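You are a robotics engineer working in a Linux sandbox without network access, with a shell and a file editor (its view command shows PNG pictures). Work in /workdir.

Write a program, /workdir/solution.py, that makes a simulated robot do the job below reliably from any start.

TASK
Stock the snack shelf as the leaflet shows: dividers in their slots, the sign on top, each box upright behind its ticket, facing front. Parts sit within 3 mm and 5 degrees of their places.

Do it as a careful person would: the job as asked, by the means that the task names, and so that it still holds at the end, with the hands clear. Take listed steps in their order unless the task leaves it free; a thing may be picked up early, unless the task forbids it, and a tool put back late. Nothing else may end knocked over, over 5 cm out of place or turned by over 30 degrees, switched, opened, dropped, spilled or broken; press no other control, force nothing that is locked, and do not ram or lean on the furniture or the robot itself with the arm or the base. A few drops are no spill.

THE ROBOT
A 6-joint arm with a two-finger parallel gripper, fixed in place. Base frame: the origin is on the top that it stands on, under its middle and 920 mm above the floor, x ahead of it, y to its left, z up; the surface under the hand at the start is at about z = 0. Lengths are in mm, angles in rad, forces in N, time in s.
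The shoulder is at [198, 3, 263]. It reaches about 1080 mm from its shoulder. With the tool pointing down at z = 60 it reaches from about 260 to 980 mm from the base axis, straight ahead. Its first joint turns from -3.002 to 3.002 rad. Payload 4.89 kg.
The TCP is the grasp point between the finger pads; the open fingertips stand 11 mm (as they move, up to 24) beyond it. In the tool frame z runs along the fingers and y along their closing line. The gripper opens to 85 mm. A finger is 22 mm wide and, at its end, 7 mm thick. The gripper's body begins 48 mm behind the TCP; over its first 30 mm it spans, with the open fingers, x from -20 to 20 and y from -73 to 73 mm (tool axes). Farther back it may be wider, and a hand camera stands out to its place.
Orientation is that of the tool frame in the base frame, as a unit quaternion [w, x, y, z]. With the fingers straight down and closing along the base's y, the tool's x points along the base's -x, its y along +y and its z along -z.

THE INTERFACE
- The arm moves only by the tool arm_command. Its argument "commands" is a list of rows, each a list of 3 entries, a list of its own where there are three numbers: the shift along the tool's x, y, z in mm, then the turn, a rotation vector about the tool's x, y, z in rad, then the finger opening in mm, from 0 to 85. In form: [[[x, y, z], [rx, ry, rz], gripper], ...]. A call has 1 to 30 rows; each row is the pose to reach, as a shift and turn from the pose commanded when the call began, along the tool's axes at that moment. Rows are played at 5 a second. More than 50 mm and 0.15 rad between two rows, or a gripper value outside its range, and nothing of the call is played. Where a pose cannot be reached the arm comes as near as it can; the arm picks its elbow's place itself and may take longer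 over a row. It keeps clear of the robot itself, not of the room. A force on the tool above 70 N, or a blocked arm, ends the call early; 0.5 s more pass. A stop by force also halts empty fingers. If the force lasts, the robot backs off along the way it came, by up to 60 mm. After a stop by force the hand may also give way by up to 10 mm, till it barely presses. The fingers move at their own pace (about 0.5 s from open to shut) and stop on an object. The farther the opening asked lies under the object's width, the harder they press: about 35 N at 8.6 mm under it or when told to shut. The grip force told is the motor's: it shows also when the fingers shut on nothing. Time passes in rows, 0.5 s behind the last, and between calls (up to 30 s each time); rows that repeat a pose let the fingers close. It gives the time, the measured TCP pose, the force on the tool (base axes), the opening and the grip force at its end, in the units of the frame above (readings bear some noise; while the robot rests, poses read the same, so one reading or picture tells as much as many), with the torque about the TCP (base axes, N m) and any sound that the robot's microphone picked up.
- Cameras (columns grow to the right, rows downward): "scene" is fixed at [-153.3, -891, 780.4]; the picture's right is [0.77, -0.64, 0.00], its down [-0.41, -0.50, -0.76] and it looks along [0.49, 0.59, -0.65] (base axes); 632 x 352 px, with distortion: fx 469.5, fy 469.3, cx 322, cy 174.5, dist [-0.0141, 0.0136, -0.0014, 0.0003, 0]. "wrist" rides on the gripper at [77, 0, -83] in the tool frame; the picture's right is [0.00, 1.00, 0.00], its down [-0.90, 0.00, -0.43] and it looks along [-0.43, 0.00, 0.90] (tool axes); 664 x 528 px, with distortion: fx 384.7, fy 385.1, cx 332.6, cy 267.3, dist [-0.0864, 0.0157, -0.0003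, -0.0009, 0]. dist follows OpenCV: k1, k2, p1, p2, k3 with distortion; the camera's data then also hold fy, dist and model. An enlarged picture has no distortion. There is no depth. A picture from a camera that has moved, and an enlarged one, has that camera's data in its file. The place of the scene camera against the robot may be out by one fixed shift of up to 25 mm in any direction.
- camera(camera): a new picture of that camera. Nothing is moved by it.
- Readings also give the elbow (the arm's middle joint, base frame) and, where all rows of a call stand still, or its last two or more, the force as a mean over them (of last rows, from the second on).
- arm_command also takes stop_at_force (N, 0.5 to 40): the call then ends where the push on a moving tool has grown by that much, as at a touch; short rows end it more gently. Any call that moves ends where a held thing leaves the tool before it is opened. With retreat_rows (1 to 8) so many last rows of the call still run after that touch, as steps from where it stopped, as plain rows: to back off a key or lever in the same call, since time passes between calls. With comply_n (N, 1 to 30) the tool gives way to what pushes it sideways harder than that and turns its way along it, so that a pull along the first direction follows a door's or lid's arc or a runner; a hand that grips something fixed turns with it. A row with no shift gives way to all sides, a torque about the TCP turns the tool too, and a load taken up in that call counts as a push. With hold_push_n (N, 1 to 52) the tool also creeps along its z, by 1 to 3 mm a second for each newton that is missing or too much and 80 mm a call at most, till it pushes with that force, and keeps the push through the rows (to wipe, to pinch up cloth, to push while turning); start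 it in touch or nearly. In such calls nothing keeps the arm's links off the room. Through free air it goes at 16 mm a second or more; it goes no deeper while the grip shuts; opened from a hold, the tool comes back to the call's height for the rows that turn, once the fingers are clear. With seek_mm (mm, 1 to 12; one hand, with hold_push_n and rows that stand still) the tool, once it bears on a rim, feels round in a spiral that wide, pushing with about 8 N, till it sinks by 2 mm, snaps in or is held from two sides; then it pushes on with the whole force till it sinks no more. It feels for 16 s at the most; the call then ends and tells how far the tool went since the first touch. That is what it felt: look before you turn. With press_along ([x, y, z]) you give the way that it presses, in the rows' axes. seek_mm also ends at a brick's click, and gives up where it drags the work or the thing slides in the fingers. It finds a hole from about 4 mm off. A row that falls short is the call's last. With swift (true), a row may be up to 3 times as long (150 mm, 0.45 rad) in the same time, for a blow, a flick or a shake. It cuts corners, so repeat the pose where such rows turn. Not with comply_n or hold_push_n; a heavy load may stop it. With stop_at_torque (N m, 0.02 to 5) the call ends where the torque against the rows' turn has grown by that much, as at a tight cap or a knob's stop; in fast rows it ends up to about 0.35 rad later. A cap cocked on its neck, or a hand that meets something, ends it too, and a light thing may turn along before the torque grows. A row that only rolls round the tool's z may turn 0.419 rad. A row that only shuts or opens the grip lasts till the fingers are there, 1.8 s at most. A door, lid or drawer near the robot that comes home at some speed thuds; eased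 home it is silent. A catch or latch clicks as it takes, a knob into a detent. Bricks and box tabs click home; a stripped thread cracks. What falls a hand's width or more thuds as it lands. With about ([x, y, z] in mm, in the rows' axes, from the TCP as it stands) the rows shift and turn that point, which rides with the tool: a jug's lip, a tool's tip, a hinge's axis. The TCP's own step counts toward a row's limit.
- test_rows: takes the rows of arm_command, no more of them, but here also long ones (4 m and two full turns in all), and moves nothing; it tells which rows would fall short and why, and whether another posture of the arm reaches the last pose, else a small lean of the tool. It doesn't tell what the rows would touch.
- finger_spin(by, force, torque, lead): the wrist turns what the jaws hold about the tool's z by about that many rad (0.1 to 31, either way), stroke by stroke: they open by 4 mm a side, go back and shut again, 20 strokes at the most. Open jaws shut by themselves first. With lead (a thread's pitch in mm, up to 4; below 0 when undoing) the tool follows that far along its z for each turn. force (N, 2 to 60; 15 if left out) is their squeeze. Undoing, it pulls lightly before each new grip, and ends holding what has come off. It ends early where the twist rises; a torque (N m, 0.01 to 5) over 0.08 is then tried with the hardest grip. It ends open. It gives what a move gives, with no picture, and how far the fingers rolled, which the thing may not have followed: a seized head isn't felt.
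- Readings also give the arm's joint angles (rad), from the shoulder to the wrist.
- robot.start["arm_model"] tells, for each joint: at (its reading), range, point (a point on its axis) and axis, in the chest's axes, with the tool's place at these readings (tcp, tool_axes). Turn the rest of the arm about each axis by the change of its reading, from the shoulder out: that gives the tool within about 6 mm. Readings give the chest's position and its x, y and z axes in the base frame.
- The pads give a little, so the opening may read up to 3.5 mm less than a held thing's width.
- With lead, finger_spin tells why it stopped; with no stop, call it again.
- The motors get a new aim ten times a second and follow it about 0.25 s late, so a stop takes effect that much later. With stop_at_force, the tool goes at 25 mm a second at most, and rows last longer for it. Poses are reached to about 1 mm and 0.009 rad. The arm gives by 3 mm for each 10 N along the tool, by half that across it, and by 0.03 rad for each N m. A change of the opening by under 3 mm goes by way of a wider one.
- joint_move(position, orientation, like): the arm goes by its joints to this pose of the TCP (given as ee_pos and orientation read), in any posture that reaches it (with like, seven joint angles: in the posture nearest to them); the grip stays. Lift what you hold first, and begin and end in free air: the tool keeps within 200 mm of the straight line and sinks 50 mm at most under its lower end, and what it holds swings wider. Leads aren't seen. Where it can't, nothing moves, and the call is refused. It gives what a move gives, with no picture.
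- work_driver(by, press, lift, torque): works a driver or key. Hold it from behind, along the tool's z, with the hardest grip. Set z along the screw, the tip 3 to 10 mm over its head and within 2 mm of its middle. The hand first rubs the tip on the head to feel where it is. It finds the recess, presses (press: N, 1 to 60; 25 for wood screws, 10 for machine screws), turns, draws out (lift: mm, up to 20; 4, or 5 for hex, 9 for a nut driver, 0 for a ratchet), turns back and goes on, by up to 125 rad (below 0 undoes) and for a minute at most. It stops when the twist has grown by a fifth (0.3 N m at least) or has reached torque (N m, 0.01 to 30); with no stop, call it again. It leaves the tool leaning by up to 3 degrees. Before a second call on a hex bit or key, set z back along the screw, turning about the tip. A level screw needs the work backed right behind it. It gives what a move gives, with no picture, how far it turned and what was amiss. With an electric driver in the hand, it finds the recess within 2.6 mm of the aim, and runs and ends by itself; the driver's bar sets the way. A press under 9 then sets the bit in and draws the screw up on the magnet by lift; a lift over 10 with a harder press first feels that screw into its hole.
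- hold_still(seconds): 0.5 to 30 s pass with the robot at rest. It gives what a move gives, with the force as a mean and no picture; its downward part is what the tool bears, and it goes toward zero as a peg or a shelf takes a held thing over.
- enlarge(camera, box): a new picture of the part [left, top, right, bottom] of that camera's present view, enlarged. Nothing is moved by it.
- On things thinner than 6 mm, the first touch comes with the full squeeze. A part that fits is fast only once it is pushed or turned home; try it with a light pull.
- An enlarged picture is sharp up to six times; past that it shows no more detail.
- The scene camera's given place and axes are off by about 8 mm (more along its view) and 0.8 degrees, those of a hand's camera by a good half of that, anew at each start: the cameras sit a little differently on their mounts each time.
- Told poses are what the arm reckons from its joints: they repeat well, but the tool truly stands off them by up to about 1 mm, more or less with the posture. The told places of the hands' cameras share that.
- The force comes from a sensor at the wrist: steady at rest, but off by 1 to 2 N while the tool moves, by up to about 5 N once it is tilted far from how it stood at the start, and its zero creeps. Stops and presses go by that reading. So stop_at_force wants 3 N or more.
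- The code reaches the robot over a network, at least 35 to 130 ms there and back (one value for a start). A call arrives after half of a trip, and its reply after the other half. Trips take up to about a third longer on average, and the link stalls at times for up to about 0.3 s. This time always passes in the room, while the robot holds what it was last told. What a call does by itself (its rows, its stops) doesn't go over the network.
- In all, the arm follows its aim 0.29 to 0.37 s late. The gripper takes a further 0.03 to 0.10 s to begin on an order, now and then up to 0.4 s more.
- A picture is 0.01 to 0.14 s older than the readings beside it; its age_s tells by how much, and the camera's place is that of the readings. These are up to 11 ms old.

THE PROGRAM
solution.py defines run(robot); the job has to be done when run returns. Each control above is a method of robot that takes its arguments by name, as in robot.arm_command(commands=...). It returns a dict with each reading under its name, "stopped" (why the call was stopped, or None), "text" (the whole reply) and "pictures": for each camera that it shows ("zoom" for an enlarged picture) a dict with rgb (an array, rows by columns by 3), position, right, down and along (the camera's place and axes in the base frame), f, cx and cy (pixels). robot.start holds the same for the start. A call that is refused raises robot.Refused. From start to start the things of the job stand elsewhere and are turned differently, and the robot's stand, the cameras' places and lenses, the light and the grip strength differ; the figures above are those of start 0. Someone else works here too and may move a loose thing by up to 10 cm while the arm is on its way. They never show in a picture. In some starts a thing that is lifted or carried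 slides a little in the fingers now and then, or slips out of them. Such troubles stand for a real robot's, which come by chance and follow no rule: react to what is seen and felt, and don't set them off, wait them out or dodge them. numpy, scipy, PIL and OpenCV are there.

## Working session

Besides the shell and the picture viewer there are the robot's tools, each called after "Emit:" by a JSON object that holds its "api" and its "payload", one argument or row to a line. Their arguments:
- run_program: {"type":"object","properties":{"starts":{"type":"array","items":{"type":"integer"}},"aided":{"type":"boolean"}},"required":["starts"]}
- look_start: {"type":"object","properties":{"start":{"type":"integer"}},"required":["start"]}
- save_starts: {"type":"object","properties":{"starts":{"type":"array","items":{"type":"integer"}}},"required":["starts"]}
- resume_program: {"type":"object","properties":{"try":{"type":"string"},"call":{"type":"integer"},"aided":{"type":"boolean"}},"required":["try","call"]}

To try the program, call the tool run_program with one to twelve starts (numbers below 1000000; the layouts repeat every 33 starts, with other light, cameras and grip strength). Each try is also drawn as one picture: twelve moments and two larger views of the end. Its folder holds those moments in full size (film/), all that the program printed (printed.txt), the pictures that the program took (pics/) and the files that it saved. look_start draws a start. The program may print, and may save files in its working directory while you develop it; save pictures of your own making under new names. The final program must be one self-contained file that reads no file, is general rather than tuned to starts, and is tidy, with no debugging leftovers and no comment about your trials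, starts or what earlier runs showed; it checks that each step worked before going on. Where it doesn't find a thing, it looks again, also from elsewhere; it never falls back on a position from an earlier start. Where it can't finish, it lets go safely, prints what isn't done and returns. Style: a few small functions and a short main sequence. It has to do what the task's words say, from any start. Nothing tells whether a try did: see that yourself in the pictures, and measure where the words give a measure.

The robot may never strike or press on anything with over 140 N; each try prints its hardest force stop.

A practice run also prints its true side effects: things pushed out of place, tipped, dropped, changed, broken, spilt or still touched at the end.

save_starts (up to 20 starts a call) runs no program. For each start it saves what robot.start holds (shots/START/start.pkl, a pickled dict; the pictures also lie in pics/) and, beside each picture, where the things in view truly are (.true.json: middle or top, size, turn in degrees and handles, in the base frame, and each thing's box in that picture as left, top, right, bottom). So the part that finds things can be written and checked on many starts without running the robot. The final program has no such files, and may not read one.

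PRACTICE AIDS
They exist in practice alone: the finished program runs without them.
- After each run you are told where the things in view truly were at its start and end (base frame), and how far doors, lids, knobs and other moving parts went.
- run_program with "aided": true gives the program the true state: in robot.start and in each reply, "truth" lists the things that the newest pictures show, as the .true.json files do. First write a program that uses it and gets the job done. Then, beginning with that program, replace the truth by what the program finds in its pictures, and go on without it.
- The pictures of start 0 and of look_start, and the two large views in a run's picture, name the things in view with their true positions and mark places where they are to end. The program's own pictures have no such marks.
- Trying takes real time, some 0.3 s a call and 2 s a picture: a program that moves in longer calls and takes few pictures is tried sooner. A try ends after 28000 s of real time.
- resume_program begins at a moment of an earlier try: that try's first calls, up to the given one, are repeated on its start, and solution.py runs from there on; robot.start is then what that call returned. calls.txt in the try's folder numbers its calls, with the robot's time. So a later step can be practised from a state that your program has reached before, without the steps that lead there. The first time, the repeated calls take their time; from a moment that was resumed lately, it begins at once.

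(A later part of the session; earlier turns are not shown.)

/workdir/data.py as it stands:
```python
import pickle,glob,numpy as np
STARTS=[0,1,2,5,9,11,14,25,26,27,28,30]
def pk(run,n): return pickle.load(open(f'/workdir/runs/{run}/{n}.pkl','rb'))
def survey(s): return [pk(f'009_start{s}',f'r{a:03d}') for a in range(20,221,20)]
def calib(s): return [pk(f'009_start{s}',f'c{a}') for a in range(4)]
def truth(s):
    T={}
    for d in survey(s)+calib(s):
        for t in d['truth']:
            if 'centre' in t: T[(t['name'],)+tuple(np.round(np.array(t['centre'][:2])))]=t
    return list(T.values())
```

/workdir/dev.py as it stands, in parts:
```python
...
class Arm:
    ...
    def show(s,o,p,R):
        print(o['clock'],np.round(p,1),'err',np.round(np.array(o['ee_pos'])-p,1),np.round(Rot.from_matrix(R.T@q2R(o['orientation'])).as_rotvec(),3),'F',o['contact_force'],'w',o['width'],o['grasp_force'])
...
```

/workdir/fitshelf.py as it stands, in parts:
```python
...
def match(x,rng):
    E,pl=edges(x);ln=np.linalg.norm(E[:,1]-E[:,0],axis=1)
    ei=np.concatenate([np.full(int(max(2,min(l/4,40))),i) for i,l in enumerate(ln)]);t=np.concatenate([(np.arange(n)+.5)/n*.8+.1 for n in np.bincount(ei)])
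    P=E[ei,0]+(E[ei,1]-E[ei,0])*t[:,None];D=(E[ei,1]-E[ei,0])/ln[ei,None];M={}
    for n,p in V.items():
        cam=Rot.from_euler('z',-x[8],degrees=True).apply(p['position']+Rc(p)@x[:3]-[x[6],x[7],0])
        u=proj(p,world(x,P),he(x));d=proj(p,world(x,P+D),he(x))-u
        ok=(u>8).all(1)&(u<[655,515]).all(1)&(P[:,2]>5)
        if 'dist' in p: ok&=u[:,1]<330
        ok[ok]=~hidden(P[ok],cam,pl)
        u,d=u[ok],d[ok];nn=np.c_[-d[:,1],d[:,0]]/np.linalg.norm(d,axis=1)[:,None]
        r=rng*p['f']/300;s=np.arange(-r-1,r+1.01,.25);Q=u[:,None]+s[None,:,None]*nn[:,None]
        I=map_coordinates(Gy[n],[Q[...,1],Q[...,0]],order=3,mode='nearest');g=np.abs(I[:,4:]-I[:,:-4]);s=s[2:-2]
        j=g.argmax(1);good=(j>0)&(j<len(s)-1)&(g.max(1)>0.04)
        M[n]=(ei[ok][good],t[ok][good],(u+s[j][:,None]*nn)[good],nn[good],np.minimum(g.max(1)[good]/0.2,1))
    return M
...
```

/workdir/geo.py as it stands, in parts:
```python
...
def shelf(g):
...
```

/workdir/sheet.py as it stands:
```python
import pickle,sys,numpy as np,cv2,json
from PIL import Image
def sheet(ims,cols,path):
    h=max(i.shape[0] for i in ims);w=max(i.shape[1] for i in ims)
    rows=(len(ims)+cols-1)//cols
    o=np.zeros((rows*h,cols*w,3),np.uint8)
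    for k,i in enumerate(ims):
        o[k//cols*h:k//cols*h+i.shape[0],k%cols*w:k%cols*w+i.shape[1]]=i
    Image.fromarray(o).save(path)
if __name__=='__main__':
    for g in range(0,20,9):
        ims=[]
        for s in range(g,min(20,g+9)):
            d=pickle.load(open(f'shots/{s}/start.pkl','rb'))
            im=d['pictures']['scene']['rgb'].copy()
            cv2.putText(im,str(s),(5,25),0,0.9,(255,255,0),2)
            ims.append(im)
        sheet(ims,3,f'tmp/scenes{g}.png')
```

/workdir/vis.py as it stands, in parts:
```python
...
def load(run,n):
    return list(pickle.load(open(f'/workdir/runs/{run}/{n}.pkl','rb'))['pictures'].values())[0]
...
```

```bash
mkdir -p /workdir/src && cd /workdir && cat > src/a_geometry.py <<'E'
"""Stock the snack shelf as its leaflet shows: dividers, sign, back row, front row.

Things are found by fitting their edges to wrist-camera pictures. Poses are 4 x 4 matrices in
mm, angles are in degrees unless said otherwise. A part's own frame lies in the middle of its
top: x along its width, y to its back, z up. The shelf's lies in the middle of its underside.
"""
from dataclasses import dataclass, field
from functools import lru_cache
from itertools import product

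import cv2
import numpy as np
from numpy.linalg import inv, norm
from scipy.optimize import least_squares
from scipy.spatial.transform import Rotation


# ---------------------------------------------------------------- geometry

def frame(rotation, position):
    result = np.eye(4)
    result[:3, :3], result[:3, 3] = rotation.as_matrix(), position
    return result


def pose(x=0, y=0, z=0, yaw=0, pitch=0, roll=0):
    return frame(Rotation.from_euler("ZYX", [yaw, pitch, roll], degrees=True), (x, y, z))


def twist(six):
    """The pose for a shift and a rotation vector."""
    return frame(Rotation.from_rotvec(six[3:], degrees=True), six[:3])


def offset(a, b):
    """Shift and rotation vector from pose a to pose b, in a's axes."""
    step = inv(a) @ b
    return np.r_[step[:3, 3], Rotation.from_matrix(step[:3, :3]).as_rotvec(degrees=True)]


def apply(transform, points):
    return points @ transform[:3, :3].T + transform[:3, 3]


def heading(transform):
    """How far a pose is turned about the vertical, judged by its y axis."""
    return np.degrees(np.arctan2(-transform[0, 1], transform[1, 1]))


def block(x0, x1, y0, y1, z0, z1):
    return x0, x1, [(y0, z0), (y1, z0), (y1, z1), (y0, z1)]


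def patch(x0, x1, y0, y1, z0=0, z1=0):
    """Points spread over a rectangle."""
    axes = [np.linspace(a, b, 1 + int(abs(b - a) / 2)) for a, b in ((x0, x1), (y0, y1), (z0, z1))]
    return np.array(list(product(*axes)))


class Shape:
    """Convex prisms along x, each (x0, x1, counter-clockwise outline in y and z)."""

    def __init__(self, prisms, spacing=3.0):
        points, ways, planes, corners = [], [], [], []
        for x0, x1, outline in prisms:
            ends = [np.array([(x, y, z) for y, z in outline], float) for x in (x0, x1)]
            edges = {(*a, *b) for a, b in zip(*ends)}
            edges |= {(*end[i - 1], *end[i]) for end in ends for i in range(len(end))}
            for a, b in (np.reshape(edge, (2, 3)) for edge in sorted(edges)):
                if norm(b - a) > 1:
                    count = int(np.ceil(norm(b - a) / spacing))
                    points += list(a + np.outer((np.arange(count) + 0.5) / count, b - a))
                    ways += [(b - a) / norm(b - a)] * count
            faces = [(-1, 0, 0, x0), (1, 0, 0, -x1)]
            for a, b in zip(np.roll(ends[0], 1, 0), ends[0]):
                out = np.cross(b - a, (1, 0, 0)) / norm(b - a)
                faces.append((*out, -out @ a))
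            planes.append((faces + faces)[:7])
            corners.append(np.vstack(ends))
        self.points, self.ways = np.array(points), np.array(ways)
        self.planes, self.corners = np.array(planes), corners

    def faces(self, where):
        return self.planes @ inv(where)


def distance(points, faces):
    """A lower bound of each point's distance from the solids; below zero inside them."""
    return (faces[..., :3] @ points.T + faces[..., 3:]).max(1).min(0)


def hidden(points, eye, faces):
    """Which points a solid hides from the eye."""
    a = faces[..., :3] @ points.T + faces[..., 3:] + 0.15
    b = faces[..., :3] @ eye[:, None] + faces[..., 3:] + 0.15
    cut = a / (a - b + 1e-12)
    enters = np.where((a > 0) & (b < 0), cut, 0).max(1)
    leaves = np.where((a < 0) & (b > 0), cut, 1).min(1)
    return ((enters < leaves) & ~((a > 0) & (b > 0)).any(1)).any(0)


# ---------------------------------------------------------------- the things

TRAY_FLOOR = 4
WHITE = None
HALF_TURN = pose(yaw=180)
# Each step of the shelf: the middle of its lane, its floor, its slots, and its boxes from left
# to right as (name, width, height, hue, saturation, side of the lid that bears the date label).
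STEPS = [
    (20.3, 78, (-103.9, -29.3, 51.3, 113.9),
     [("pretzels", 88, 100, 217, 0.56, 1), ("wafers", 66, 96, 50, 0.69, 1),
      ("cocoa", 72, 104, 22, 0.46, 1), ("oats", 54, 92, 182, 0.49, 1),
      ("cheese bites", 78, 100, 3, 0.6, -1)]),
    (-54.8, 22, (-137.9, -51.3, 23.3, 119.9),
     [("gummies", 54, 60, 343, 0.33, -1), ("mints", 78, 70, 120, 0.39, -1),
      ("toffee", 66, 66, 30, 0.7, -1), ("fig rolls", 88, 74, 275, 0.41, -1),
      ("almonds", 72, 68, 0, 0, 1)]),
]
INNER_END, SLOT_DEPTH, SOCKET_Y, SOCKET_TOP, SOCKET_DEPTH = 198.2, 14, 69.4, 112, 30


@dataclass(eq=False)
class Thing:
    name: str
    shape: Shape
    size: tuple                                   # width, thickness, height
    paint: list = field(default_factory=list)     # (colour, weight, points)
    lettering: np.ndarray = None                  # points in print that a half turn would miss
    place: np.ndarray = None                      # where it belongs, in the shelf's frame
    socket: float = 0                             # how deep it plugs in there
    at: np.ndarray = None                         # where it was last seen
    done: bool = False


def make_shelf():
    end, wall = INNER_END, [(-76.3, 0), (76.3, 0), (76.3, 112), (-1.4, 112), (-76.3, 50)]
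    prisms = [(-end - 5, -end, wall), (end, end + 5, wall)]
    for y, floor, slots, _ in STEPS:
        prisms += [block(-end, end, y - 21.8, y - 18, 0, floor + 12),
                   block(-end, end, y + 18, y + 21.8, 0, floor + 12),
                   block(-end, end, y - 18, y + 18, 0, floor)]
        prisms += [block(x - 2.3, x + 2.3, y - 18, y + 18, floor - 0.5, floor) for x in slots]
    for x in (-70, 70):
        prisms += [block(x - a, x + a, SOCKET_Y - b, SOCKET_Y + b, low, SOCKET_TOP)
                   for a, b, low in ((9.8, 5.2, 0), (6.8, 2.3, SOCKET_TOP - 0.5))]
    return Thing("shelf", Shape(prisms, spacing=5), (406, 153, 0))


def make_divider(name, x, y, floor):
    paint = [(WHITE, 1, patch(-15, 15, -1, 1)),
             (WHITE, -0.5, patch(-15, 15, 5, 9)), (WHITE, -0.5, patch(-15, 15, -9, -5))]
    return Thing(name, Shape([block(-17, 17, -2, 2, -52, 0)], spacing=1.4), (34, 4, 52), paint,
                 place=pose(x, y, floor - SLOT_DEPTH + 52, yaw=90), socket=SLOT_DEPTH)


def make_sign():
    prisms = [block(-100, 100, -2, 2, -45, 0)]
    prisms += [block(x - 6.5, x + 6.5, -2, 2, -145, -45) for x in (-70, 70)]
    paint = [(WHITE, 1, patch(-98, 98, -1, 1)),
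             (WHITE, -0.5, patch(-98, 98, 5, 7)), (WHITE, -0.5, patch(-98, 98, -7, -5))]
    return Thing("sign", Shape(prisms, spacing=2), (200, 4, 145), paint,
                 lettering=patch(-60, 60, -2, -2, -30, -14),
                 place=pose(0, SOCKET_Y, SOCKET_TOP - SOCKET_DEPTH + 145), socket=SOCKET_DEPTH)


def make_box(name, width, height, hue, saturation, side, x, y, floor):
    half, colour = width / 2, (hue, saturation) if saturation else WHITE
    prisms = [block(-half, half, -15, 15, -height, 0)]
    paint = [(colour, 1, patch(2 - half, half - 2, -13, -6))]
    if saturation:
        label = sorted((0.07 * width * side, 0.45 * width * side))
        prisms.append(block(*label, -3.7, 10.3, -0.5, 0))
        paint = [(colour, 0.7, paint[0][2]), (WHITE, 0.3, patch(label[0] + 1, label[1] - 1, -2, 9))]
    return Thing(name, Shape(prisms), (width, 30, height), paint,
                 lettering=patch(6 - half, half - 6, 2.2, 4.4), place=pose(x, y, floor + height))


def make_parts():
    """All parts, in the order of the leaflet's steps."""
    dividers, boxes = [], []
    for row, (y, floor, slots, snacks) in zip(("back", "front"), STEPS):
        dividers += [make_divider(f"{row} divider {i + 1}", x, y, floor)
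                     for i, x in enumerate(slots)]
        sides = np.array([-INNER_END - 2, *slots, INNER_END + 2])
        boxes += [make_box(*snack, x, y, floor)
                  for snack, x in zip(snacks, (sides[:-1] + sides[1:]) / 2)]
    return dividers + [make_sign()] + boxes


def fingertip(opening):
    """How far the fingertips stand beyond the TCP."""
    return 24.4 - 13.4 * ((opening - 8) / 77) ** 2


@lru_cache
def hand_shape(opening):
    """Fingers, links and body, then the wrist and the camera, in the tool frame."""
    y, tip, knuckle = opening / 2, fingertip(opening), 62 + 0.13 * opening
    right = [(11, [(y, tip - 38), (y + 7.5, tip - 38), (y + 7.5, tip), (y, tip)]),
             (14, [(y, tip - 56), (y + 31, tip - 51), (y + 7.5, tip - 33), (y, tip - 33)]),
             (20, [(8, -90), (knuckle, -90), (knuckle, -64), (y + 31, tip - 51), (y, tip - 51)])]
    prisms = [(-x, x, side) for x, outline in right
              for side in (outline, [(-a, b) for a, b in outline[::-1]])]
    prisms += [block(-20, 20, -38, 38, -78, -48), block(-40, 40, -40, 40, -200, -78),
               block(40, 100, -45, 45, -115, -75)]
    return Shape(prisms, spacing=6)
E
cat > src/b_vision.py <<'E'


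# ---------------------------------------------------------------- seeing

def sample(image, pixels):
    """Values of an image at pixels given as an array of rows by columns by 2."""
    return cv2.remap(image, pixels.astype(np.float32), None, cv2.INTER_LINEAR)


def likeness(rgb, colour):
    """From 0 to 1: how well pixels match a hue and saturation, or white, in any light."""
    hue, saturation, value = cv2.split(cv2.cvtColor(rgb / 255, cv2.COLOR_RGB2HSV))
    if colour is WHITE:
        return np.clip(1.6 * value - 0.5, 0, 1) * np.clip(1.6 - 4 * saturation, 0, 1)
    off_hue = ((hue - colour[0] + 180) % 360 - 180) / (4 + 3 / colour[1])
    off_saturation = np.log((saturation + 0.02) / colour[1]) / 0.4
    return np.exp(-0.5 * (off_hue ** 2 + off_saturation ** 2)) * np.clip(value / 0.15 - 1, 0, 1)


class View:
    """A wrist picture without distortion. `mount` is the camera's error, shared by all views."""

    def __init__(self, picture, tool, opening, mount):
        axes = np.array([picture["right"], picture["down"], picture["along"]]).T
        self.told, self.mount = frame(Rotation.from_matrix(axes), picture["position"]), mount
        lens = np.array([[picture["f"], 0, picture["cx"]],
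                         [0, picture.get("fy", picture["f"]), picture["cy"]], [0, 0, 1]])
        rows, columns = picture["rgb"].shape[:2]
        self.lens = lens + [[0, 0, 24], [0, 0, 16], [0, 0, 0]]
        x, y = cv2.initUndistortRectifyMap(lens, np.array(picture.get("dist", np.zeros(5))), None,
                                           self.lens, (columns + 48, rows + 32), cv2.CV_32FC1)
        rgb = cv2.remap(picture["rgb"], x, y, cv2.INTER_CUBIC, borderMode=cv2.BORDER_REPLICATE)
        self.rgb = cv2.GaussianBlur(rgb.astype(np.float32), (0, 0), 0.7)
        self.slopes = [cv2.Sobel(self.rgb, -1, dx, 1 - dx) / 8 for dx in (1, 0)]
        self.level = cv2.blur(self.rgb.mean(2), (7, 7)) + 25
        free = ((x > 2) & (y > 2) & (x < columns - 3) & (y < rows - 3)).astype(np.uint8)
        for corners in hand_shape(round(opening)).corners[:7]:
            outline = cv2.convexHull(self.project(apply(tool, corners)).astype(np.int32))
            cv2.fillConvexPoly(free, outline, 0)
        self.free = cv2.erode(free, np.ones((9, 9))).astype(np.float32)

    @property
    def camera(self):
        return self.told @ self.mount

    def project(self, points):
        rays = apply(inv(self.camera), points) @ self.lens.T
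        return rays[:, :2] / np.maximum(rays[:, 2:], 1)

    def shows(self, points, faces):
        seen = sample(self.free, self.project(points)[None])[0] > 0.5
        seen[seen] = ~hidden(points[seen], self.camera[:3, 3], faces)
        return seen

    def level_edges(self):
        """Edge strength times cos and sin of twice the heading that a level edge would have."""
        dx, dy = self.slopes
        twice = ((dx + 1j * dy) ** 2).sum(2)
        slope = np.sqrt(twice)
        v, u = np.indices(slope.shape)
        line = np.dstack([slope.real, slope.imag, -slope.real * u - slope.imag * v])
        normal = line @ (self.lens @ self.camera[:3, :3].T)
        angle = 2 * np.arctan2(normal[..., 1], normal[..., 0])
        strength = abs(slope) / (abs(slope) + 0.08 * self.level)
        return np.dstack([-strength * np.cos(angle), -strength * np.sin(angle)]).astype(np.float32)


def from_above(views, images, corner, cells, cell, z):
    """The mean of the views' images on a level grid of square cells at height z."""
    total, count = 0, 0.2
    grid = np.array([[cell, 0, corner[0]], [0, cell, corner[1]], [0, 0, z], [0, 0, 1]])
    for view, image in zip(views, images):
        warp = view.lens @ inv(view.camera)[:3] @ grid
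        blur = 0.5 * cell * view.lens[0, 0] / max(view.camera[2, 3] - z, 50)
        seen, values = (cv2.warpPerspective(layer, warp, (cells, cells), flags=cv2.WARP_INVERSE_MAP
                                            | cv2.INTER_LINEAR).reshape(cells, cells, -1)
                        for layer in (view.free, cv2.GaussianBlur(image, (0, 0), blur)))
        total, count = total + seen * values, count + seen
    return total / count


def search(thing, views, guess, radius, cell, turn=180, keep=4):
    """The likeliest poses within a radius and a turn about the vertical from the guess."""
    tilt = pose(z=guess[2, 3], yaw=-heading(guess)) @ pose(*-guess[:3, 3]) @ guess
    points, ways = apply(tilt, thing.shape.points), thing.shape.ways @ tilt[:3, :3].T
    top = (abs(ways[:, 2]) < 0.1) & (distance(points + (0, 0, 1), thing.shape.faces(tilt)) > 0.5)
    points, ways = points[top], np.exp(2j * np.arctan2(ways[top, 1], ways[top, 0]))
    rim = int((norm(points[:, :2], axis=1).max() + 10) / cell)
    inner = int(radius / cell)
    grid = guess[:2, 3] - (inner + rim) * cell, 2 * (inner + rim) + 1, cell
    edges, layers = [view.level_edges() for view in views], []
    for z in np.unique(points[:, 2].round()):
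        level = points[:, 2].round() == z
        layers.append((from_above(views, edges, *grid, z), points[level], ways[level] / len(ways)))
    for colour, weight, spots in thing.paint:
        spots, images = apply(tilt, spots), [likeness(view.rgb, colour) for view in views]
        layers.append((from_above(views, images, *grid, spots[:, 2].max()), spots,
                       np.full(len(spots), 0.6 * weight / len(spots))))
    yaws = heading(guess) + np.linspace(-turn, turn, 2 + int(turn * rim / 50))
    best, best_yaw = np.full((2, 2 * inner + 1, 2 * inner + 1), -1, np.float32)
    for yaw in yaws:
        score = 0
        for image, spots, weights in layers:
            if np.iscomplexobj(weights):
                weights = (weights * np.exp(2j * np.radians(yaw))).view(float)
            kernel = np.zeros((2 * rim + 1, 2 * rim + 1, image.shape[2]), np.float32)
            u, v = (apply(pose(yaw=yaw), spots)[:, :2] / cell + rim).round().astype(int).T
            np.add.at(kernel, (v, u), weights.reshape(len(spots), -1))
            score = score + cv2.matchTemplate(image, kernel, cv2.TM_CCORR)
        best_yaw[score > best], best = yaw, np.maximum(score, best)
    v, u = np.nonzero(best == cv2.dilate(best, np.ones((9, 9))))
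    return [pose(*guess[:2, 3] + (np.array([u[i], v[i]]) - inner) * cell, 0, best_yaw[v[i], u[i]])
            @ tilt for i in np.argsort(-best[v, u])[:keep]]


def edge_profiles(shape, where, view, others, steps):
    """For each visible edge point: the picture's edges at those steps (mm) across it, and how
    far the point moves across for each of the six ways to move the shape."""
    points = apply(where, shape.points)
    seen = view.shows(points, np.vstack([shape.faces(where), *others]))
    if not seen.any():
        return np.zeros((0, len(steps))), np.zeros((0, 6))
    points, pixels = points[seen], view.project(points[seen])
    along = view.project(points + shape.ways[seen] @ where[:3, :3].T) - pixels
    along /= norm(along, axis=1, keepdims=True) + 1e-9
    across = along[:, ::-1] * (1, -1)
    scale = view.lens[0, 0] / apply(inv(view.camera), points)[:, 2:]
    moves = [((view.project(apply(where @ twist(0.1 * way), shape.points[seen])) - pixels)
              * across).sum(1) for way in np.eye(6)]
    probes = pixels[:, None] + (scale * steps)[..., None] * across[:, None]
    dx, dy = (sample(slope, probes) for slope in view.slopes)
    crossing, running = (norm(dx * way[:, None, :1] + dy * way[:, None, 1:], axis=2)
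                         for way in (across, along))
    peaks = (crossing >= np.roll(crossing, 1, 1)) & (crossing > np.roll(crossing, -1, 1))
    peaks[:, [0, -1]] = False
    slope = (np.maximum(crossing - running, 0) / sample(view.level, probes)) ** 2
    return peaks * slope / (slope + 0.04 ** 2), np.array(moves).T / (0.1 * scale)


def fit(shape, start, views, slack, reaches=(5, 2.5, 1.5), others=()):
    """Move a shape onto the pictures' edges. `slack` is the doubt about the start pose in its
    six ways. Gives the pose, the share of visible edge points that lie on an edge, their count."""
    shift, stiffness = np.zeros(6), np.diag(1 / np.maximum(slack, 1e-3) ** 2)
    for reach in reaches:
        steps = np.linspace(-reach, reach, 41)
        peaks, moves = map(np.vstack, zip(*(
            edge_profiles(shape, start @ twist(shift), view, others, steps) for view in views)))
        change = np.zeros(6)
        for spread in np.geomspace(reach / 2, reach / 5, 10):
            pull = peaks * np.exp(-0.5 * ((steps - (moves @ change)[:, None]) / spread) ** 2)
            trust = pull.sum(1) / (pull.sum(1) + 0.4)
            aims = pull @ steps / (pull.sum(1) + 1e-9)
            change = np.linalg.solve(moves.T * trust @ moves + stiffness,
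                                     moves.T @ (trust * aims) - stiffness @ shift)
        shift += change
    near = abs(steps - (moves @ change)[:, None]) < 0.8
    return start @ twist(shift), (peaks * near).max(1).sum() / (len(peaks) + 5), len(peaks)


def mean_over(points, faces, views, measure, unseen):
    """The mean of measure(view, pixels) over those of the points that the views show."""
    values = [np.full(3, unseen)]
    for view in views:
        seen = view.shows(points, faces)
        if seen.any():
            values.append(measure(view, view.project(points[seen])[None]).ravel())
    return np.concatenate(values).mean()


def looks_right(thing, where, views):
    """How well a thing's colours and its lettering show, were it at that pose."""
    def colour_match(colour):
        return lambda view, pixels: likeness(sample(view.rgb, pixels), colour)

    def print_contrast(view, pixels):
        slope = norm(np.dstack([sample(slope, pixels) for slope in view.slopes]), axis=2)
        return slope / (slope + 0.1 * sample(view.level, pixels))

    faces = thing.shape.faces(where)
    colours = sum(weight * mean_over(apply(where, spots), faces, views, colour_match(colour), 0)
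                  for colour, weight, spots in thing.paint)
    if thing.lettering is None:
        return colours, 0
    return colours, mean_over(apply(where, thing.lettering), faces, views, print_contrast, 0.25)


def calibrate(shelf, views):
    """Find the camera's mount error and the shelf's pose from views of the shelf."""
    def misses(values):
        views[0].mount[:] = twist(values[:6])
        where = shelf.at @ pose(*values[6:])
        return np.concatenate([(view.project(apply(where, points)) - pixels).ravel() / 10
                               for view, points, pixels in sightings] + [values[8:9]])

    for slack in (3, 1):
        sightings = []
        for view in views:
            guess = search(shelf, [view], shelf.at, 24, 2, turn=4)[0] if slack > 1 else shelf.at
            where = fit(shelf.shape, guess, [view], slack * np.array([1, 1, 1, 0.2, 0.2, 0.3]),
                        (4, 3, 2, 1.5))[0]
            seen = view.shows(apply(where, shelf.shape.points), shelf.shape.faces(where))
            points = shelf.shape.points[seen]
            sightings.append((view, points, view.project(apply(where, points))))
        values = least_squares(misses, np.r_[offset(np.eye(4), views[0].mount), np.zeros(4)]).x
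        misses(values)
        shelf.at = shelf.at @ pose(*values[6:])
E
cat > lib.py <<'E'
import glob,time
exec(''.join(open(f).read() for f in sorted(glob.glob('/workdir/src/[a-d]_*.py'))))
from sheet import sheet
from data import *
def toolof(o): return frame(Rotation.from_quat(o['orientation'],scalar_first=True),o['ee_pos'])
def mkview(d,mount):
    o=d['state'];return View(list(d['pictures'].values())[0],toolof(o),o['width'],mount)
def draw(view,items,mask=True,sc=1):
    im=view.rgb.copy()
    if mask: im[view.free<.5]=im[view.free<.5]*0.6+(0,0,90)
    im=cv2.resize(im.clip(0,255).astype(np.uint8),None,fx=sc,fy=sc,interpolation=cv2.INTER_CUBIC)
    for sh,T in items:
        P=apply(T,sh.points);P=P[view.shows(P,sh.faces(T))]
        for u in (view.project(P)+.5)*sc-.5: cv2.circle(im,(int(u[0]*16),int(u[1]*16)),12,(255,0,255),-1,cv2.LINE_AA,4)
    return im[::-1,::-1].copy()
def tpose(t):
    c=t['centre']
    if 'stepped' in t['name']: return pose(c[0],c[1],0,t['yaw'])
    return pose(c[0],c[1],t['foot_top_z'][1],t['yaw']+(90 if 'divider' in t['name'] else 0))
np.set_printoptions(precision=2,suppress=True,linewidth=170)
E
cat > t1.py <<'E'
from lib import *
import pickle
out={};ims=[]
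for s in STARTS:
    mount=np.eye(4);V=[mkview(d,mount) for d in survey(s)];C=[mkview(d,mount) for d in calib(s)]
    T=[tpose(t) for t in truth(s) if 'stepped' in t['name']][0]
    sh=make_shelf();t0=time.time()
    c=search(sh,V[1:10],pose(350,0,0),500,5,keep=3);t1=time.time()
    sh.at=c[0];calibrate(sh,C);t2=time.time()
    print(s,offset(T,c[0])[[0,1,5]],'t %.1f %.1f'%(t1-t0,t2-t1),'mount',offset(np.eye(4),mount),'err',offset(T,sh.at)[[0,1,2,5]])
    print('    ',[(offset(sh.at,r[0])[[0,1,2,5]].round(1).tolist(),round(r[1],2)) for v in C for r in [fit(sh.shape,sh.at,[v],np.array([1,1,1,0,0,1]),(2,1.5))]])
    out[s]=(mount.copy(),sh.at)
    if s in(2,25): ims+=[draw(v,[(sh.shape,sh.at)]) for v in C[:3]]
pickle.dump(out,open('tmp/cal.pkl','wb'));sheet(ims,3,'tmp/a.png')
E
python3 t1.py
```

```text
0 [ 1.49 -6.91 -0.97] t 4.4 1.5 mount [-0.88  1.86 -8.64 -0.01  0.64 -0.09] err [ 0.25  0.19  1.27 -0.09]
     [([0.1, 0.0, -0.2, -0.0], np.float64(0.82)), ([-0.1, 0.0, -0.1, 0.0], np.float64(0.81)), ([0.1, 0.0, -0.2, 0.0], np.float64(0.82)), ([0.1, -0.1, 0.2, 0.0], np.float64(0.8))]
1 [ 5.74 -1.02 -0.69] t 4.3 1.6 mount [ 0.02  0.28  2.53  0.08 -0.24  0.02] err [ 0.99  0.1  -0.2  -0.41]
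     [([-0.1, -0.0, -0.5, -0.0], np.float64(0.75)), ([-0.0, 0.0, -0.1, -0.0], np.float64(0.79)), ([-0.0, 0.0, 0.0, -0.0], np.float64(0.76)), ([-0.0, -0.0, 0.3, -0.0], np.float64(0.78))]
2 [ 2.79 12.05  1.55] t 4.3 1.4 mount [ 1.39  5.67 -3.97 -0.47  0.37  0.32] err [-0.63 -0.06 -0.11  0.51]
     [([-0.3, -0.2, -0.1, -0.0], np.float64(0.73)), ([0.3, -0.0, -0.2, 0.0], np.float64(0.72)), ([0.2, 0.0, 0.2, 0.0], np.float64(0.71)), ([-0.0, 0.1, -0.4, -0.0], np.float64(0.74))]
5 [ 2.02  0.96 -0.45] t 4.5 1.7 mount [-1.43  2.22 -4.63 -0.09  0.09  0.05] err [-0.19  0.11  0.6  -0.31]
     [([-0.1, 0.0, -0.3, -0.0], np.float64(0.76)), ([-0.0, 0.0, 0.0, 0.0], np.float64(0.81)), ([0.0, 0.0, 0.2, 0.0], np.float64(0.77)), ([0.1, -0.0, -0.1, -0.1], np.float64(0.79))]
9 [ 3.07  3.95 -0.45] t 4.7 1.6 mount [ 2.5   0.28 -1.54 -0.35 -0.08  0.  ] err [ 0.04  0.01 -0.19  0.4 ]
     [([0.0, 0.0, -0.1, -0.1], np.float64(0.78)), ([0.0, 0.0, -0.1, 0.0], np.float64(0.82)), ([-0.0, 0.0, 0.1, 0.0], np.float64(0.81)), ([0.1, -0.1, 0.0, -0.0], np.float64(0.83))]
11 [5.57 4.35 0.18] t 4.6 1.6 mount [ 1.99  3.51 -0.71 -0.29  0.19 -0.09] err [-0.26 -0.52 -0.18  0.34]
     [([0.0, -0.0, 0.1, -0.0], np.float64(0.76)), ([-0.3, 0.0, 0.1, 0.0], np.float64(0.79)), ([0.4, 0.0, 0.4, 0.0], np.float64(0.77)), ([-0.0, 0.0, -0.1, -0.0], np.float64(0.8))]
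14 [-2.43 -4.81 -0.03] t 4.6 1.4 mount [-0.69 -3.76  1.65  0.42 -0.31  0.01] err [ 0.87  0.55 -0.81 -0.01]
     [([0.2, 0.1, 0.5, -0.1], np.float64(0.76)), ([-0.5, 0.0, 0.2, 0.0], np.float64(0.78)), ([0.6, -0.0, 0.4, 0.0], np.float64(0.76)), ([-0.1, 0.0, 0.2, 0.0], np.float64(0.79))]
25 [ 3.05  2.95 -0.45] t 4.4 1.7 mount [ 2.16 -0.2  -5.18 -0.36  0.05  0.07] err [ 0.73 -1.39 -0.41 -0.44]
     [([0.0, 0.0, 0.1, -0.0], np.float64(0.76)), ([-0.2, 0.0, -0.0, 0.0], np.float64(0.78)), ([0.3, 0.0, 0.3, 0.0], np.float64(0.76)), ([-0.1, 0.1, 0.3, -0.1], np.float64(0.78))]
26 [2.81 0.3  1.31] t 4.3 1.9 mount [-1.14 -2.18  2.7  -0.14  0.21  0.22] err [ 0.05  0.16 -0.32  0.46]
     [([-0.1, -0.1, -0.3, -0.0], np.float64(0.75)), ([-0.0, -0.0, -0.1, 0.0], np.float64(0.79)), ([0.1, 0.0, 0.1, 0.0], np.float64(0.76)), ([-0.1, 0.0, 0.4, -0.0], np.float64(0.8))]
27 [-1.11 -0.87  0.18] t 4.3 1.4 mount [-0.82  4.19  1.76  0.43  0.34 -0.07] err [-0.43 -0.52  1.03  0.21]
     [([-0.0, 0.0, -0.2, -0.0], np.float64(0.8)), ([-0.0, -0.0, -0.1, 0.0], np.float64(0.81)), ([-0.0, -0.0, 0.0, 0.0], np.float64(0.81)), ([0.0, -0.0, 0.1, -0.0], np.float64(0.82))]
28 [-3.93  4.07 -0.45] t 4.3 1.6 mount [ 5.99 -4.4  -0.81 -0.17 -0.22 -0.32] err [ 0.08 -0.8  -0.29 -0.02]
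     [([-0.0, -0.0, -0.1, -0.0], np.float64(0.77)), ([-0.0, 0.0, -0.1, 0.0], np.float64(0.83)), ([0.1, 0.0, 0.1, 0.0], np.float64(0.77)), ([-0.0, 0.0, 0.1, -0.1], np.float64(0.84))]
30 [-3.03 -1.95  1.76] t 4.5 1.4 mount [-1.42 -4.62  1.05  0.22  0.32 -0.32] err [ 0.34 -0.97 -0.55  0.2 ]
     [([0.1, 0.1, -0.0, -0.0], np.float64(0.78)), ([-0.1, 0.0, -0.0, 0.0], np.float64(0.79)), ([-0.0, 0.0, -0.0, -0.0], np.float64(0.77)), ([0.1, -0.1, 0.0, -0.0], np.float64(0.81))]
```

```bash
cd /workdir && cat >> src/b_vision.py <<'E'


def sightings(thing, views, guess, radius, others=(), keep=4):
    """Fitted poses of the thing near a guess, as (rating, pose), the best first."""
    found = []
    for start in search(thing, views, guess, radius, 1.5 if radius < 200 else 2.5, keep=keep):
        for where in (start, start @ HALF_TURN):
            where, support, count = fit(thing.shape, where, views, (3, 3, 0.3, 0, 0, 4),
                                        others=others)
            colours, lettering = looks_right(thing, where, views)
            found.append((support + colours + lettering / 2, where, support, colours, lettering, count))
    return sorted(found, key=lambda one: -one[0])
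E
cat > t2.py <<'E'
from lib import *
import pickle,sys
cal=pickle.load(open('tmp/cal.pkl','rb'));ims=[]
for s in eval(sys.argv[1]):
    mount,S=cal[s];V=[mkview(d,mount) for d in survey(s)];TT=truth(s);P=make_parts()
    print('start',s)
    for p in P[7:]:
        t0=time.time();div='divider' in p.name
        F=sightings(p,V,pose(300,0,4+p.size[2]),750,keep=14 if div else 4)
        key='divider' if div else p.name[:3]
        tr=[tpose(t) for t in TT if key in t['name'] and 'yaw' in t]
        def err(T):
            if not tr: return T[:2,3].round(),round(heading(T))
            e=min((offset(a,T) for a in tr),key=lambda e:norm(e[:2]));return e[[0,1,5]].round(1)
        if div:
            print(' div %.1fs'%(time.time()-t0),[(round(float(f[0]),2),round(float(norm(err(f[1])[:2])),1)) for f in F[::2]]);continue
        b=F[0];twin=[f for f in F[1:] if norm(f[1][:2,3]-b[1][:2,3])<10 and abs(offset(b[1],f[1])[5])>90];oth=[f for f in F if norm(f[1][:2,3]-b[1][:2,3])>20]
        print(' %-12s %.1fs'%(p.name,time.time()-t0),err(b[1]),np.array([b[0],*b[2:]]),'twin',np.array([twin[0][0],*twin[0][2:5]]) if twin else None,'other',np.array([oth[0][0],*oth[0][2:5]]) if oth else None)
E
python3 t2.py "[2,28]"
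```

```text
start 2<string>:342: RuntimeWarning: invalid value encountered in divide
numpy/linalg/_linalg.py:2431: RuntimeWarning: invalid value encountered in det
  r = _umath_linalg.det(a, signature=signature)
Traceback (most recent call last):
  File "/workdir/t2.py", line 16, in <module>
    print(' div %.1fs'%(time.time()-t0),[(round(float(f[0]),2),round(float(norm(err(f[1])[:2])),1)) for f in F[::2]]);continue
                                                                                ~~~^^^^^^
  File "/workdir/t2.py", line 14, in err
    e=min((offset(a,T) for a in tr),key=lambda e:norm(e[:2]));return e[[0,1,5]].round(1)
  File "/workdir/t2.py", line 14, in <genexpr>
    e=min((offset(a,T) for a in tr),key=lambda e:norm(e[:2]));return e[[0,1,5]].round(1)
           ~~~~~~^^^^^
  File "<string>", line 38, in offset
  File "scipy/spatial/transform/_rotation.pyx", line 1159, in scipy.spatial.transform._rotation.Rotation.from_matrix
numpy.linalg.LinAlgError: SVD did not converge
```

View /workdir/tmp/a.png

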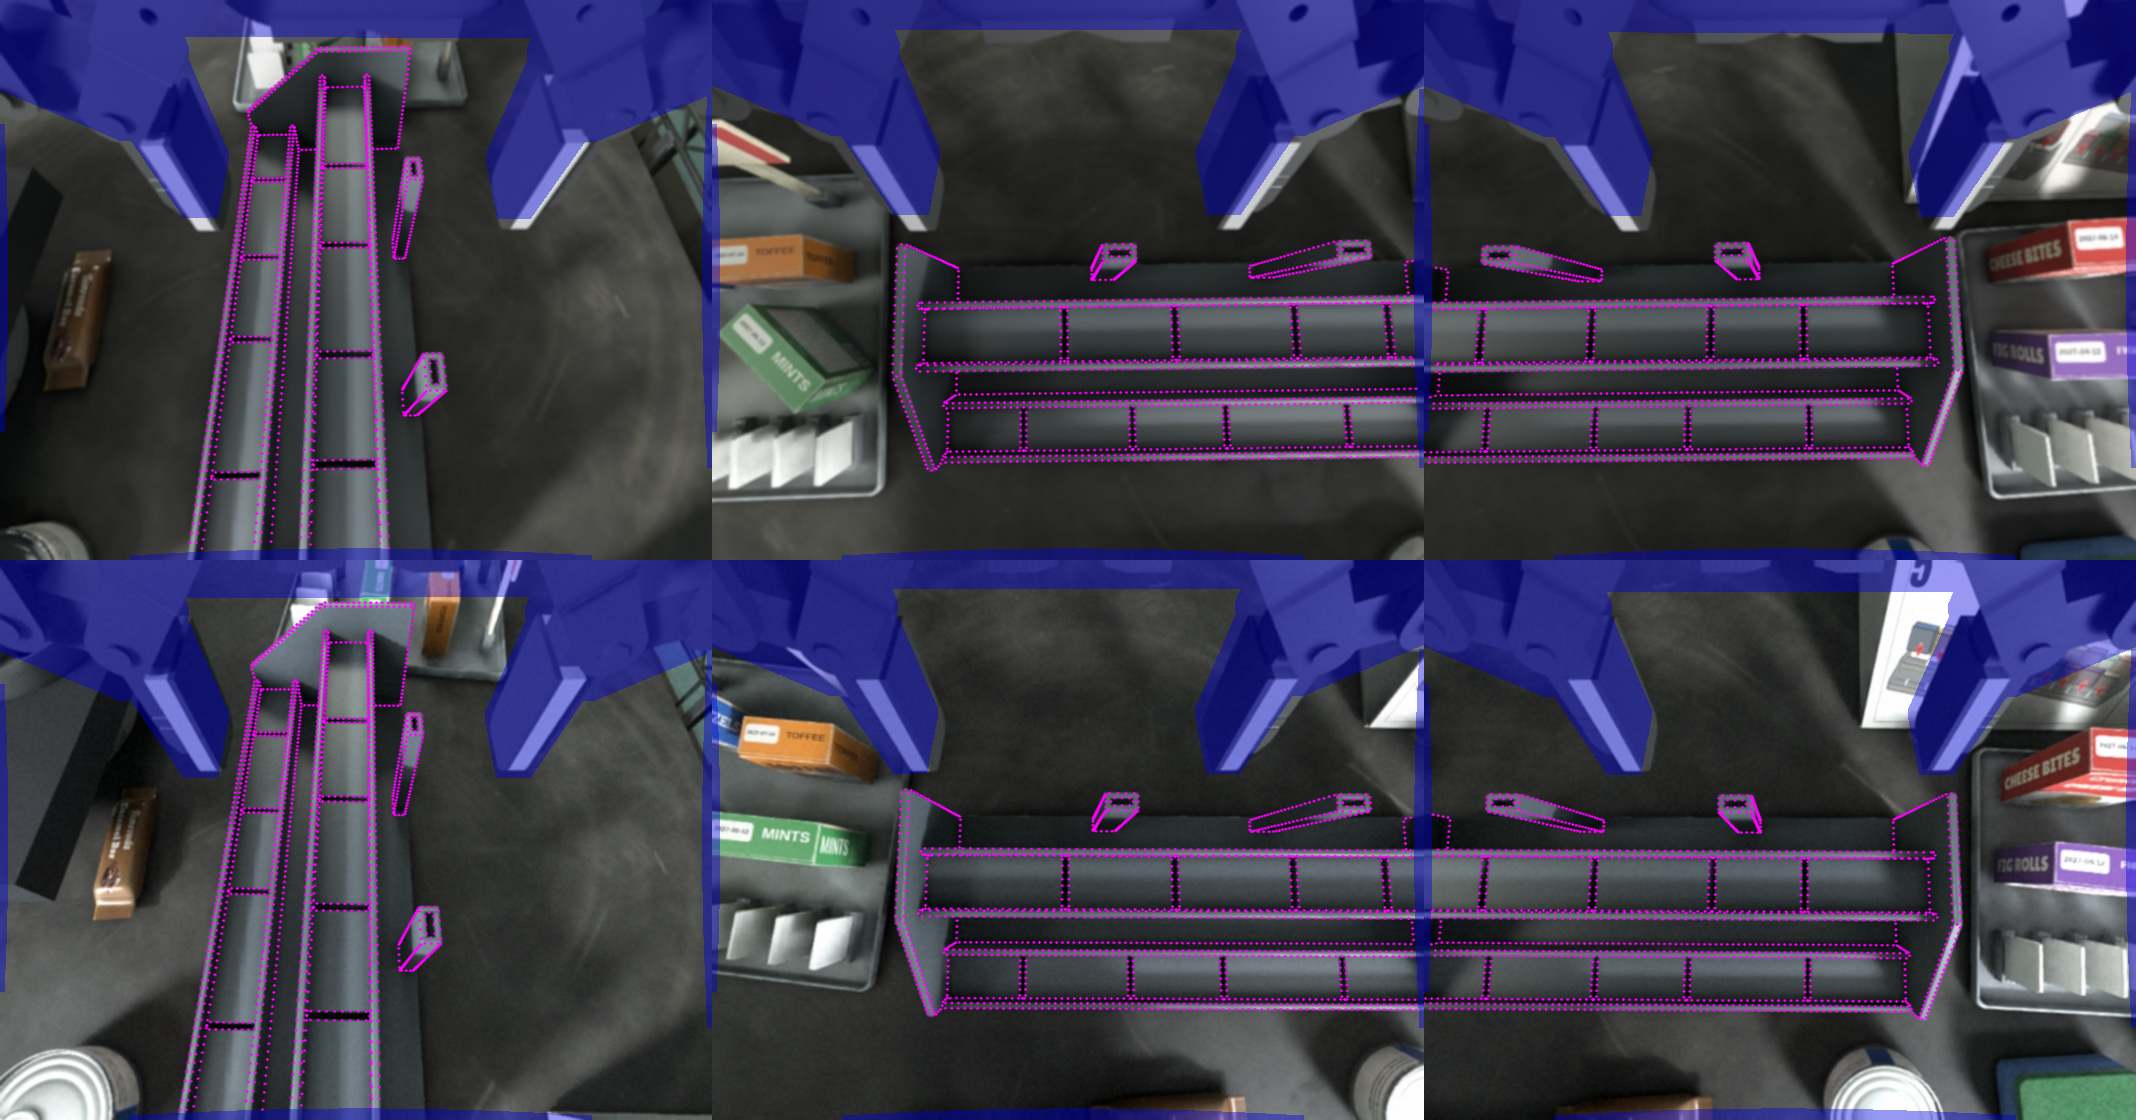

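```bash
cd /workdir && python3 - <<'E'
import re
p='src/b_vision.py';s=open(p).read()
s=s.replace("""    return cv2.remap(image, pixels.astype(np.float32), None, cv2.INTER_LINEAR)
""","""    return cv2.remap(image, pixels.astype(np.float32), None, cv2.INTER_LINEAR,
                     borderMode=cv2.BORDER_REPLICATE)
""")
s=s.replace("cv2.erode(free, np.ones((9, 9)))","cv2.erode(free, np.ones((9, 9)), borderValue=0)")
open(p,'w').write(s)
E
python3 t2.py "[2,28]"
```

```text
start 2
 div 2.2s [(1.0, 0.4), (0.97, 0.5), (0.9, 0.8), (0.9, 0.3), (0.85, 292.9), (0.83, 226.4), (0.83, 0.7), (0.79, 0.4), (0.73, 0.8), (0.61, 226.9), (0.56, 314.1), (0.52, 224.2), (0.49, 223.7), (0.2, 373.2)]
 sign         7.1s [ 0.1 -1.1 -0.4] [  1.13   0.38   0.45   0.58 877.  ] twin [0.96 0.38 0.45 0.25] other [0.71 0.34 0.08 0.59]
 pretzels     3.0s [-0.1  0.3 -0.1] [  1.61   0.56   0.82   0.47 570.  ] twin [1.14 0.48 0.5  0.32] other [0.73 0.24 0.24 0.51]
 wafers       2.5s [-0.2  0.3  0.2] [  1.66   0.63   0.8    0.48 367.  ] twin [1.23 0.6  0.48 0.3 ] other [0.9  0.19 0.53 0.36]
 cocoa        2.7s [-0.1 -0.1 -0.2] [  1.62   0.54   0.84   0.49 476.  ] twin [1.09 0.47 0.48 0.28] other [0.96 0.28 0.45 0.46]
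 oats         2.3s [-0.3 -0.1 -0.6] [  1.76   0.66   0.87   0.48 587.  ] twin [1.24 0.59 0.48 0.33] other [0.9  0.24 0.63 0.05]
 cheese bites 2.7s [-0.4  0.1  0.2] [  1.81   0.68   0.86   0.55 650.  ] twin [1.26 0.59 0.53 0.27] other [0.89 0.28 0.36 0.51]
 gummies      2.3s [0.1 0.4 0. ] [  1.67   0.6    0.84   0.46 471.  ] twin [1.25 0.54 0.57 0.27] other [0.66 0.29 0.16 0.42]
 mints        2.7s [ 0.2 -0.1  0.6] [  1.49   0.55   0.7    0.48 612.  ] twin [1.11 0.47 0.43 0.41] other [1.01 0.52 0.24 0.48]
 toffee       2.5s [-0.2  0.6 -0.3] [  1.66   0.62   0.82   0.44 510.  ] twin [1.16 0.54 0.46 0.32] other [1.03 0.57 0.25 0.43]
 fig rolls    3.0s [0.3 0.3 0.1] [  1.7    0.65   0.81   0.49 728.  ] twin [1.22 0.57 0.49 0.31] other [0.7  0.3  0.28 0.23]
 almonds      2.4s [-0.2  0.2  0. ] [  1.91   0.75   0.93   0.46 426.  ] twin [1.65 0.75 0.88 0.04] other [1.44 0.23 0.95 0.51]
start 28
 div 2.4s [(1.04, 1.1), (1.01, 0.7), (1.0, 1.8), (0.95, 1.5), (0.95, 0.5), (0.71, 331.3), (0.66, 244.1), (0.59, 267.1), (0.44, 163.8), (0.44, 146.5), (0.37, 256.2), (0.37, 188.6), (0.35, 169.9), (0.35, 271.5)]
 sign         6.6s (array([441., 394.]), -95) [   1.14    0.48    0.43    0.46 1658.  ] twin [1.04 0.48 0.43 0.25] other [0.72 0.27 0.07 0.75]
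 pretzels     2.9s [-0.5 -0.3  0.1] [  1.51   0.6    0.72   0.39 707.  ] twin [1.02 0.58 0.33 0.22] other [0.87 0.4  0.19 0.55]
 wafers       2.5s [ 1.1 -0.1  0.5] [  1.21   0.58   0.43   0.41 617.  ] twin [0.83 0.51 0.21 0.2 ] other [0.92 0.42 0.24 0.51]
 cocoa        2.7s [-0.3  0.2 -0.2] [  1.8    0.62   0.88   0.59 569.  ] twin [1.29 0.58 0.55 0.32] other [0.96 0.53 0.29 0.28]
 oats         2.4s (array([ 289., -408.]), -84) [  1.81   0.71   0.85   0.52 621.  ] twin [1.27 0.64 0.48 0.3 ] other [0.89 0.44 0.27 0.37]
 cheese bites 2.9s (array([ 422., -271.]), -86) [  1.9    0.75   0.86   0.58 751.  ] twin [1.35 0.68 0.52 0.29] other [0.86 0.22 0.43 0.44]
 gummies      2.4s [-0.1 -0.3 -0.3] [  1.29   0.67   0.41   0.42 514.  ] twin [1.12 0.63 0.43 0.11] other [1.11 0.21 0.69 0.42]
 mints        2.9s [ 0.3 -0.6 -0.3] [  1.67   0.65   0.82   0.41 762.  ] twin [1.11 0.54 0.44 0.26] other [1.05 0.52 0.28 0.5 ]
 toffee       2.6s [ 0.5  0.3 -0.1] [  1.52   0.67   0.65   0.39 595.  ] twin [1.1  0.6  0.37 0.23] other [0.97 0.49 0.28 0.41]
 fig rolls    3.0s [ 0.5 -0.7  0. ] [  1.82   0.71   0.86   0.5  887.  ] twin [1.3  0.64 0.52 0.28] other [0.85 0.39 0.24 0.42]
 almonds      2.4s [ 0.4  0.1 -0.4] [  1.94   0.74   0.98   0.42 574.  ] twin [1.75 0.74 0.99 0.03] other [1.33 0.25 0.92 0.31]
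```

```bash
cd /workdir && cat > t3.py <<'E'
from lib import *
import pickle,sys
cal=pickle.load(open('tmp/cal.pkl','rb'));ims=[]
for s in eval(sys.argv[1]):
    mount,S=cal[s];V=[mkview(d,mount) for d in survey(s)];TT=truth(s);p=make_parts()[0]
    F=sightings(p,V,pose(300,0,4+p.size[2]),750,keep=20)[::2]
    tr=[tpose(t) for t in TT if 'divider' in t['name']]
    print(s,' '.join('%s%.2f/%.2f'%('*' if min(norm(offset(a,f[1])[:2]) for a in tr)<3 else '(%d,%d)'%tuple(f[1][:2,3]),f[2],f[3]) for f in F))
    if s in (2,28):
        for k in (2,3,7): ims.append(draw(V[k],[(p.shape,f[1]) for f in F],False))
sheet(ims,3,'tmp/a.png')
E
python3 t3.py STARTS
```

```text
0 (290,-421)0.62/0.69 *0.56/0.67 *0.56/0.62 *0.56/0.56 *0.51/0.51 *0.49/0.51 (414,-559)0.43/0.55 *0.50/0.47 *0.54/0.42 (-149,138)0.53/0.21 (525,207)0.31/0.40 (538,-660)0.30/0.35 (518,142)0.24/0.41 (523,180)0.23/0.41 (-149,188)0.32/0.22 (274,-120)0.22/0.25 (163,-709)0.39/0.07 (162,-678)0.32/0.05 (683,-455)0.25/-0.18 (463,-662)0.33/-0.41
1 *0.57/0.73 *0.59/0.64 (436,-36)0.52/0.59 *0.49/0.61 *0.53/0.45 *0.51/0.42 *0.48/0.42 *0.45/0.43 (751,-419)0.77/0.05 (152,571)0.29/0.45 (769,-37)0.19/0.53 (847,-114)0.15/0.51 (95,657)0.22/0.41 (691,247)0.17/0.46 (-148,-157)0.32/0.28 (771,-337)0.18/0.39 (325,30)0.26/0.14 (308,50)0.25/0.14 (282,80)0.26/0.12 (705,-337)0.21/0.09
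2 *0.46/0.54 *0.48/0.49 *0.45/0.46 *0.45/0.45 (545,562)0.23/0.61 (519,379)0.43/0.40 *0.50/0.34 *0.47/0.32 *0.47/0.27 *0.47/0.26 (515,458)0.15/0.46 (548,334)0.24/0.36 (268,-645)0.10/0.46 (517,414)0.08/0.43 (515,436)0.12/0.37 (839,-123)0.15/0.34 (351,-97)0.23/0.08 (291,-18)0.18/0.12 (291,-61)0.18/0.11 (301,-704)0.28/-0.08
5 *0.49/0.59 *0.55/0.51 *0.46/0.58 (281,-258)0.50/0.52 *0.49/0.49 *0.44/0.53 *0.48/0.49 *0.44/0.49 (539,331)0.26/0.66 (483,390)0.41/0.46 (539,347)0.19/0.66 (578,464)0.23/0.51 (541,396)0.18/0.56 (404,-405)0.34/0.37 (108,-663)0.46/0.21 (443,-432)0.35/0.29 (518,-517)0.21/0.43 (516,-626)0.18/0.34 (274,-689)0.15/0.26 (303,-128)0.20/0.20
9 *0.53/0.62 *0.55/0.57 (285,-249)0.58/0.52 *0.53/0.56 *0.55/0.38 *0.54/0.39 *0.50/0.40 *0.44/0.44 (542,-434)0.30/0.45 (515,-572)0.19/0.55 (414,-383)0.41/0.24 (518,-469)0.33/0.31 (576,-625)0.14/0.42 (306,-704)0.29/0.18 (306,-712)0.26/0.20 (388,44)0.34/0.07 (386,121)0.30/0.06 (324,-32)0.26/0.08 (326,-103)0.21/0.11 (267,-641)0.20/0.06
11 *0.54/0.58 *0.53/0.53 *0.57/0.48 (547,500)0.31/0.70 *0.51/0.47 (279,-253)0.49/0.48 *0.45/0.50 *0.47/0.47 *0.48/0.44 (508,431)0.26/0.42 (506,415)0.17/0.43 (504,379)0.12/0.46 (504,398)0.12/0.42 (292,-117)0.23/0.28 (293,-125)0.21/0.29 (288,-87)0.29/0.17 (286,-74)0.25/0.16 (283,-52)0.24/0.16 (281,-33)0.23/0.15 (343,-69)0.17/0.09
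14 *0.51/0.51 *0.49/0.49 (527,500)0.21/0.75 *0.46/0.47 *0.44/0.41 (494,403)0.17/0.63 *0.38/0.39 (518,370)0.31/0.40 (415,-279)0.35/0.25 (516,-478)0.20/0.37 (292,-111)0.22/0.31 (289,-78)0.27/0.18 (847,-131)0.35/0.08 (283,-16)0.22/0.16 (272,-643)0.25/0.11 (340,-10)0.23/0.11 (491,375)0.15/0.18 (281,10)0.19/0.13 (344,-47)0.24/0.07 (287,-35)0.18/0.09
25 (285,-452)0.43/0.66 *0.42/0.60 *0.45/0.56 (405,-595)0.46/0.54 *0.47/0.52 *0.43/0.52 *0.51/0.41 *0.44/0.46 *0.45/0.39 (-149,189)0.30/0.31 (522,154)0.20/0.37 (411,-474)0.35/0.20 (258,-210)0.30/0.24 (263,-370)0.28/0.26 (162,-693)0.33/0.20 (257,-174)0.31/0.18 (257,-154)0.25/0.17 (307,-131)0.19/0.17 (311,-167)0.22/0.08 (753,-408)0.18/-0.00
26 *0.59/0.67 *0.64/0.63 *0.57/0.59 *0.54/0.56 *0.52/0.53 (445,-58)0.50/0.52 *0.52/0.50 (104,657)0.28/0.72 *0.47/0.50 (748,-415)0.75/0.19 (734,304)0.32/0.44 (821,-93)0.15/0.56 (625,-50)0.34/0.33 (738,-18)0.21/0.45 (768,-335)0.19/0.44 (124,596)0.22/0.40 (-158,-147)0.30/0.22 (303,62)0.28/0.21 (570,-275)0.29/0.16 (148,565)0.24/0.20
27 *0.56/0.64 *0.50/0.52 *0.50/0.52 *0.50/0.52 *0.54/0.46 (274,-286)0.45/0.53 *0.46/0.52 *0.45/0.52 (525,-639)0.16/0.63 (478,364)0.27/0.50 (505,360)0.24/0.51 (398,-425)0.43/0.32 (474,383)0.25/0.50 (523,-531)0.23/0.48 (436,-466)0.28/0.40 (480,350)0.21/0.47 (294,-113)0.19/0.37 (288,-73)0.28/0.21 (306,-747)0.30/0.14 (286,-51)0.23/0.19
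28 *0.50/0.54 *0.52/0.49 *0.51/0.49 *0.54/0.43 *0.47/0.48 *0.50/0.45 (275,-244)0.52/0.41 *0.44/0.42 (542,-437)0.28/0.47 (513,-571)0.14/0.56 (478,450)0.14/0.52 (515,-465)0.23/0.36 (276,-110)0.22/0.22 (277,-127)0.19/0.25 (275,-17)0.24/0.13 (276,-85)0.20/0.16 (273,-641)0.20/0.16 (335,-114)0.23/0.12 (274,-2)0.19/0.15 (473,432)0.17/0.15
30 *0.62/0.39 *0.58/0.39 *0.44/0.47 (508,454)0.22/0.67 (279,-230)0.47/0.41 *0.46/0.40 (512,359)0.42/0.44 *0.44/0.41 *0.46/0.38 (534,529)0.16/0.57 (510,396)0.17/0.46 (836,-124)0.25/0.38 (538,393)0.22/0.39 (736,-419)0.21/0.41 (513,-591)0.13/0.42 (519,-490)0.23/0.28 (380,83)0.33/0.14 (317,-37)0.27/0.12 (272,-641)0.25/0.09 (513,405)0.23/-0.15
```

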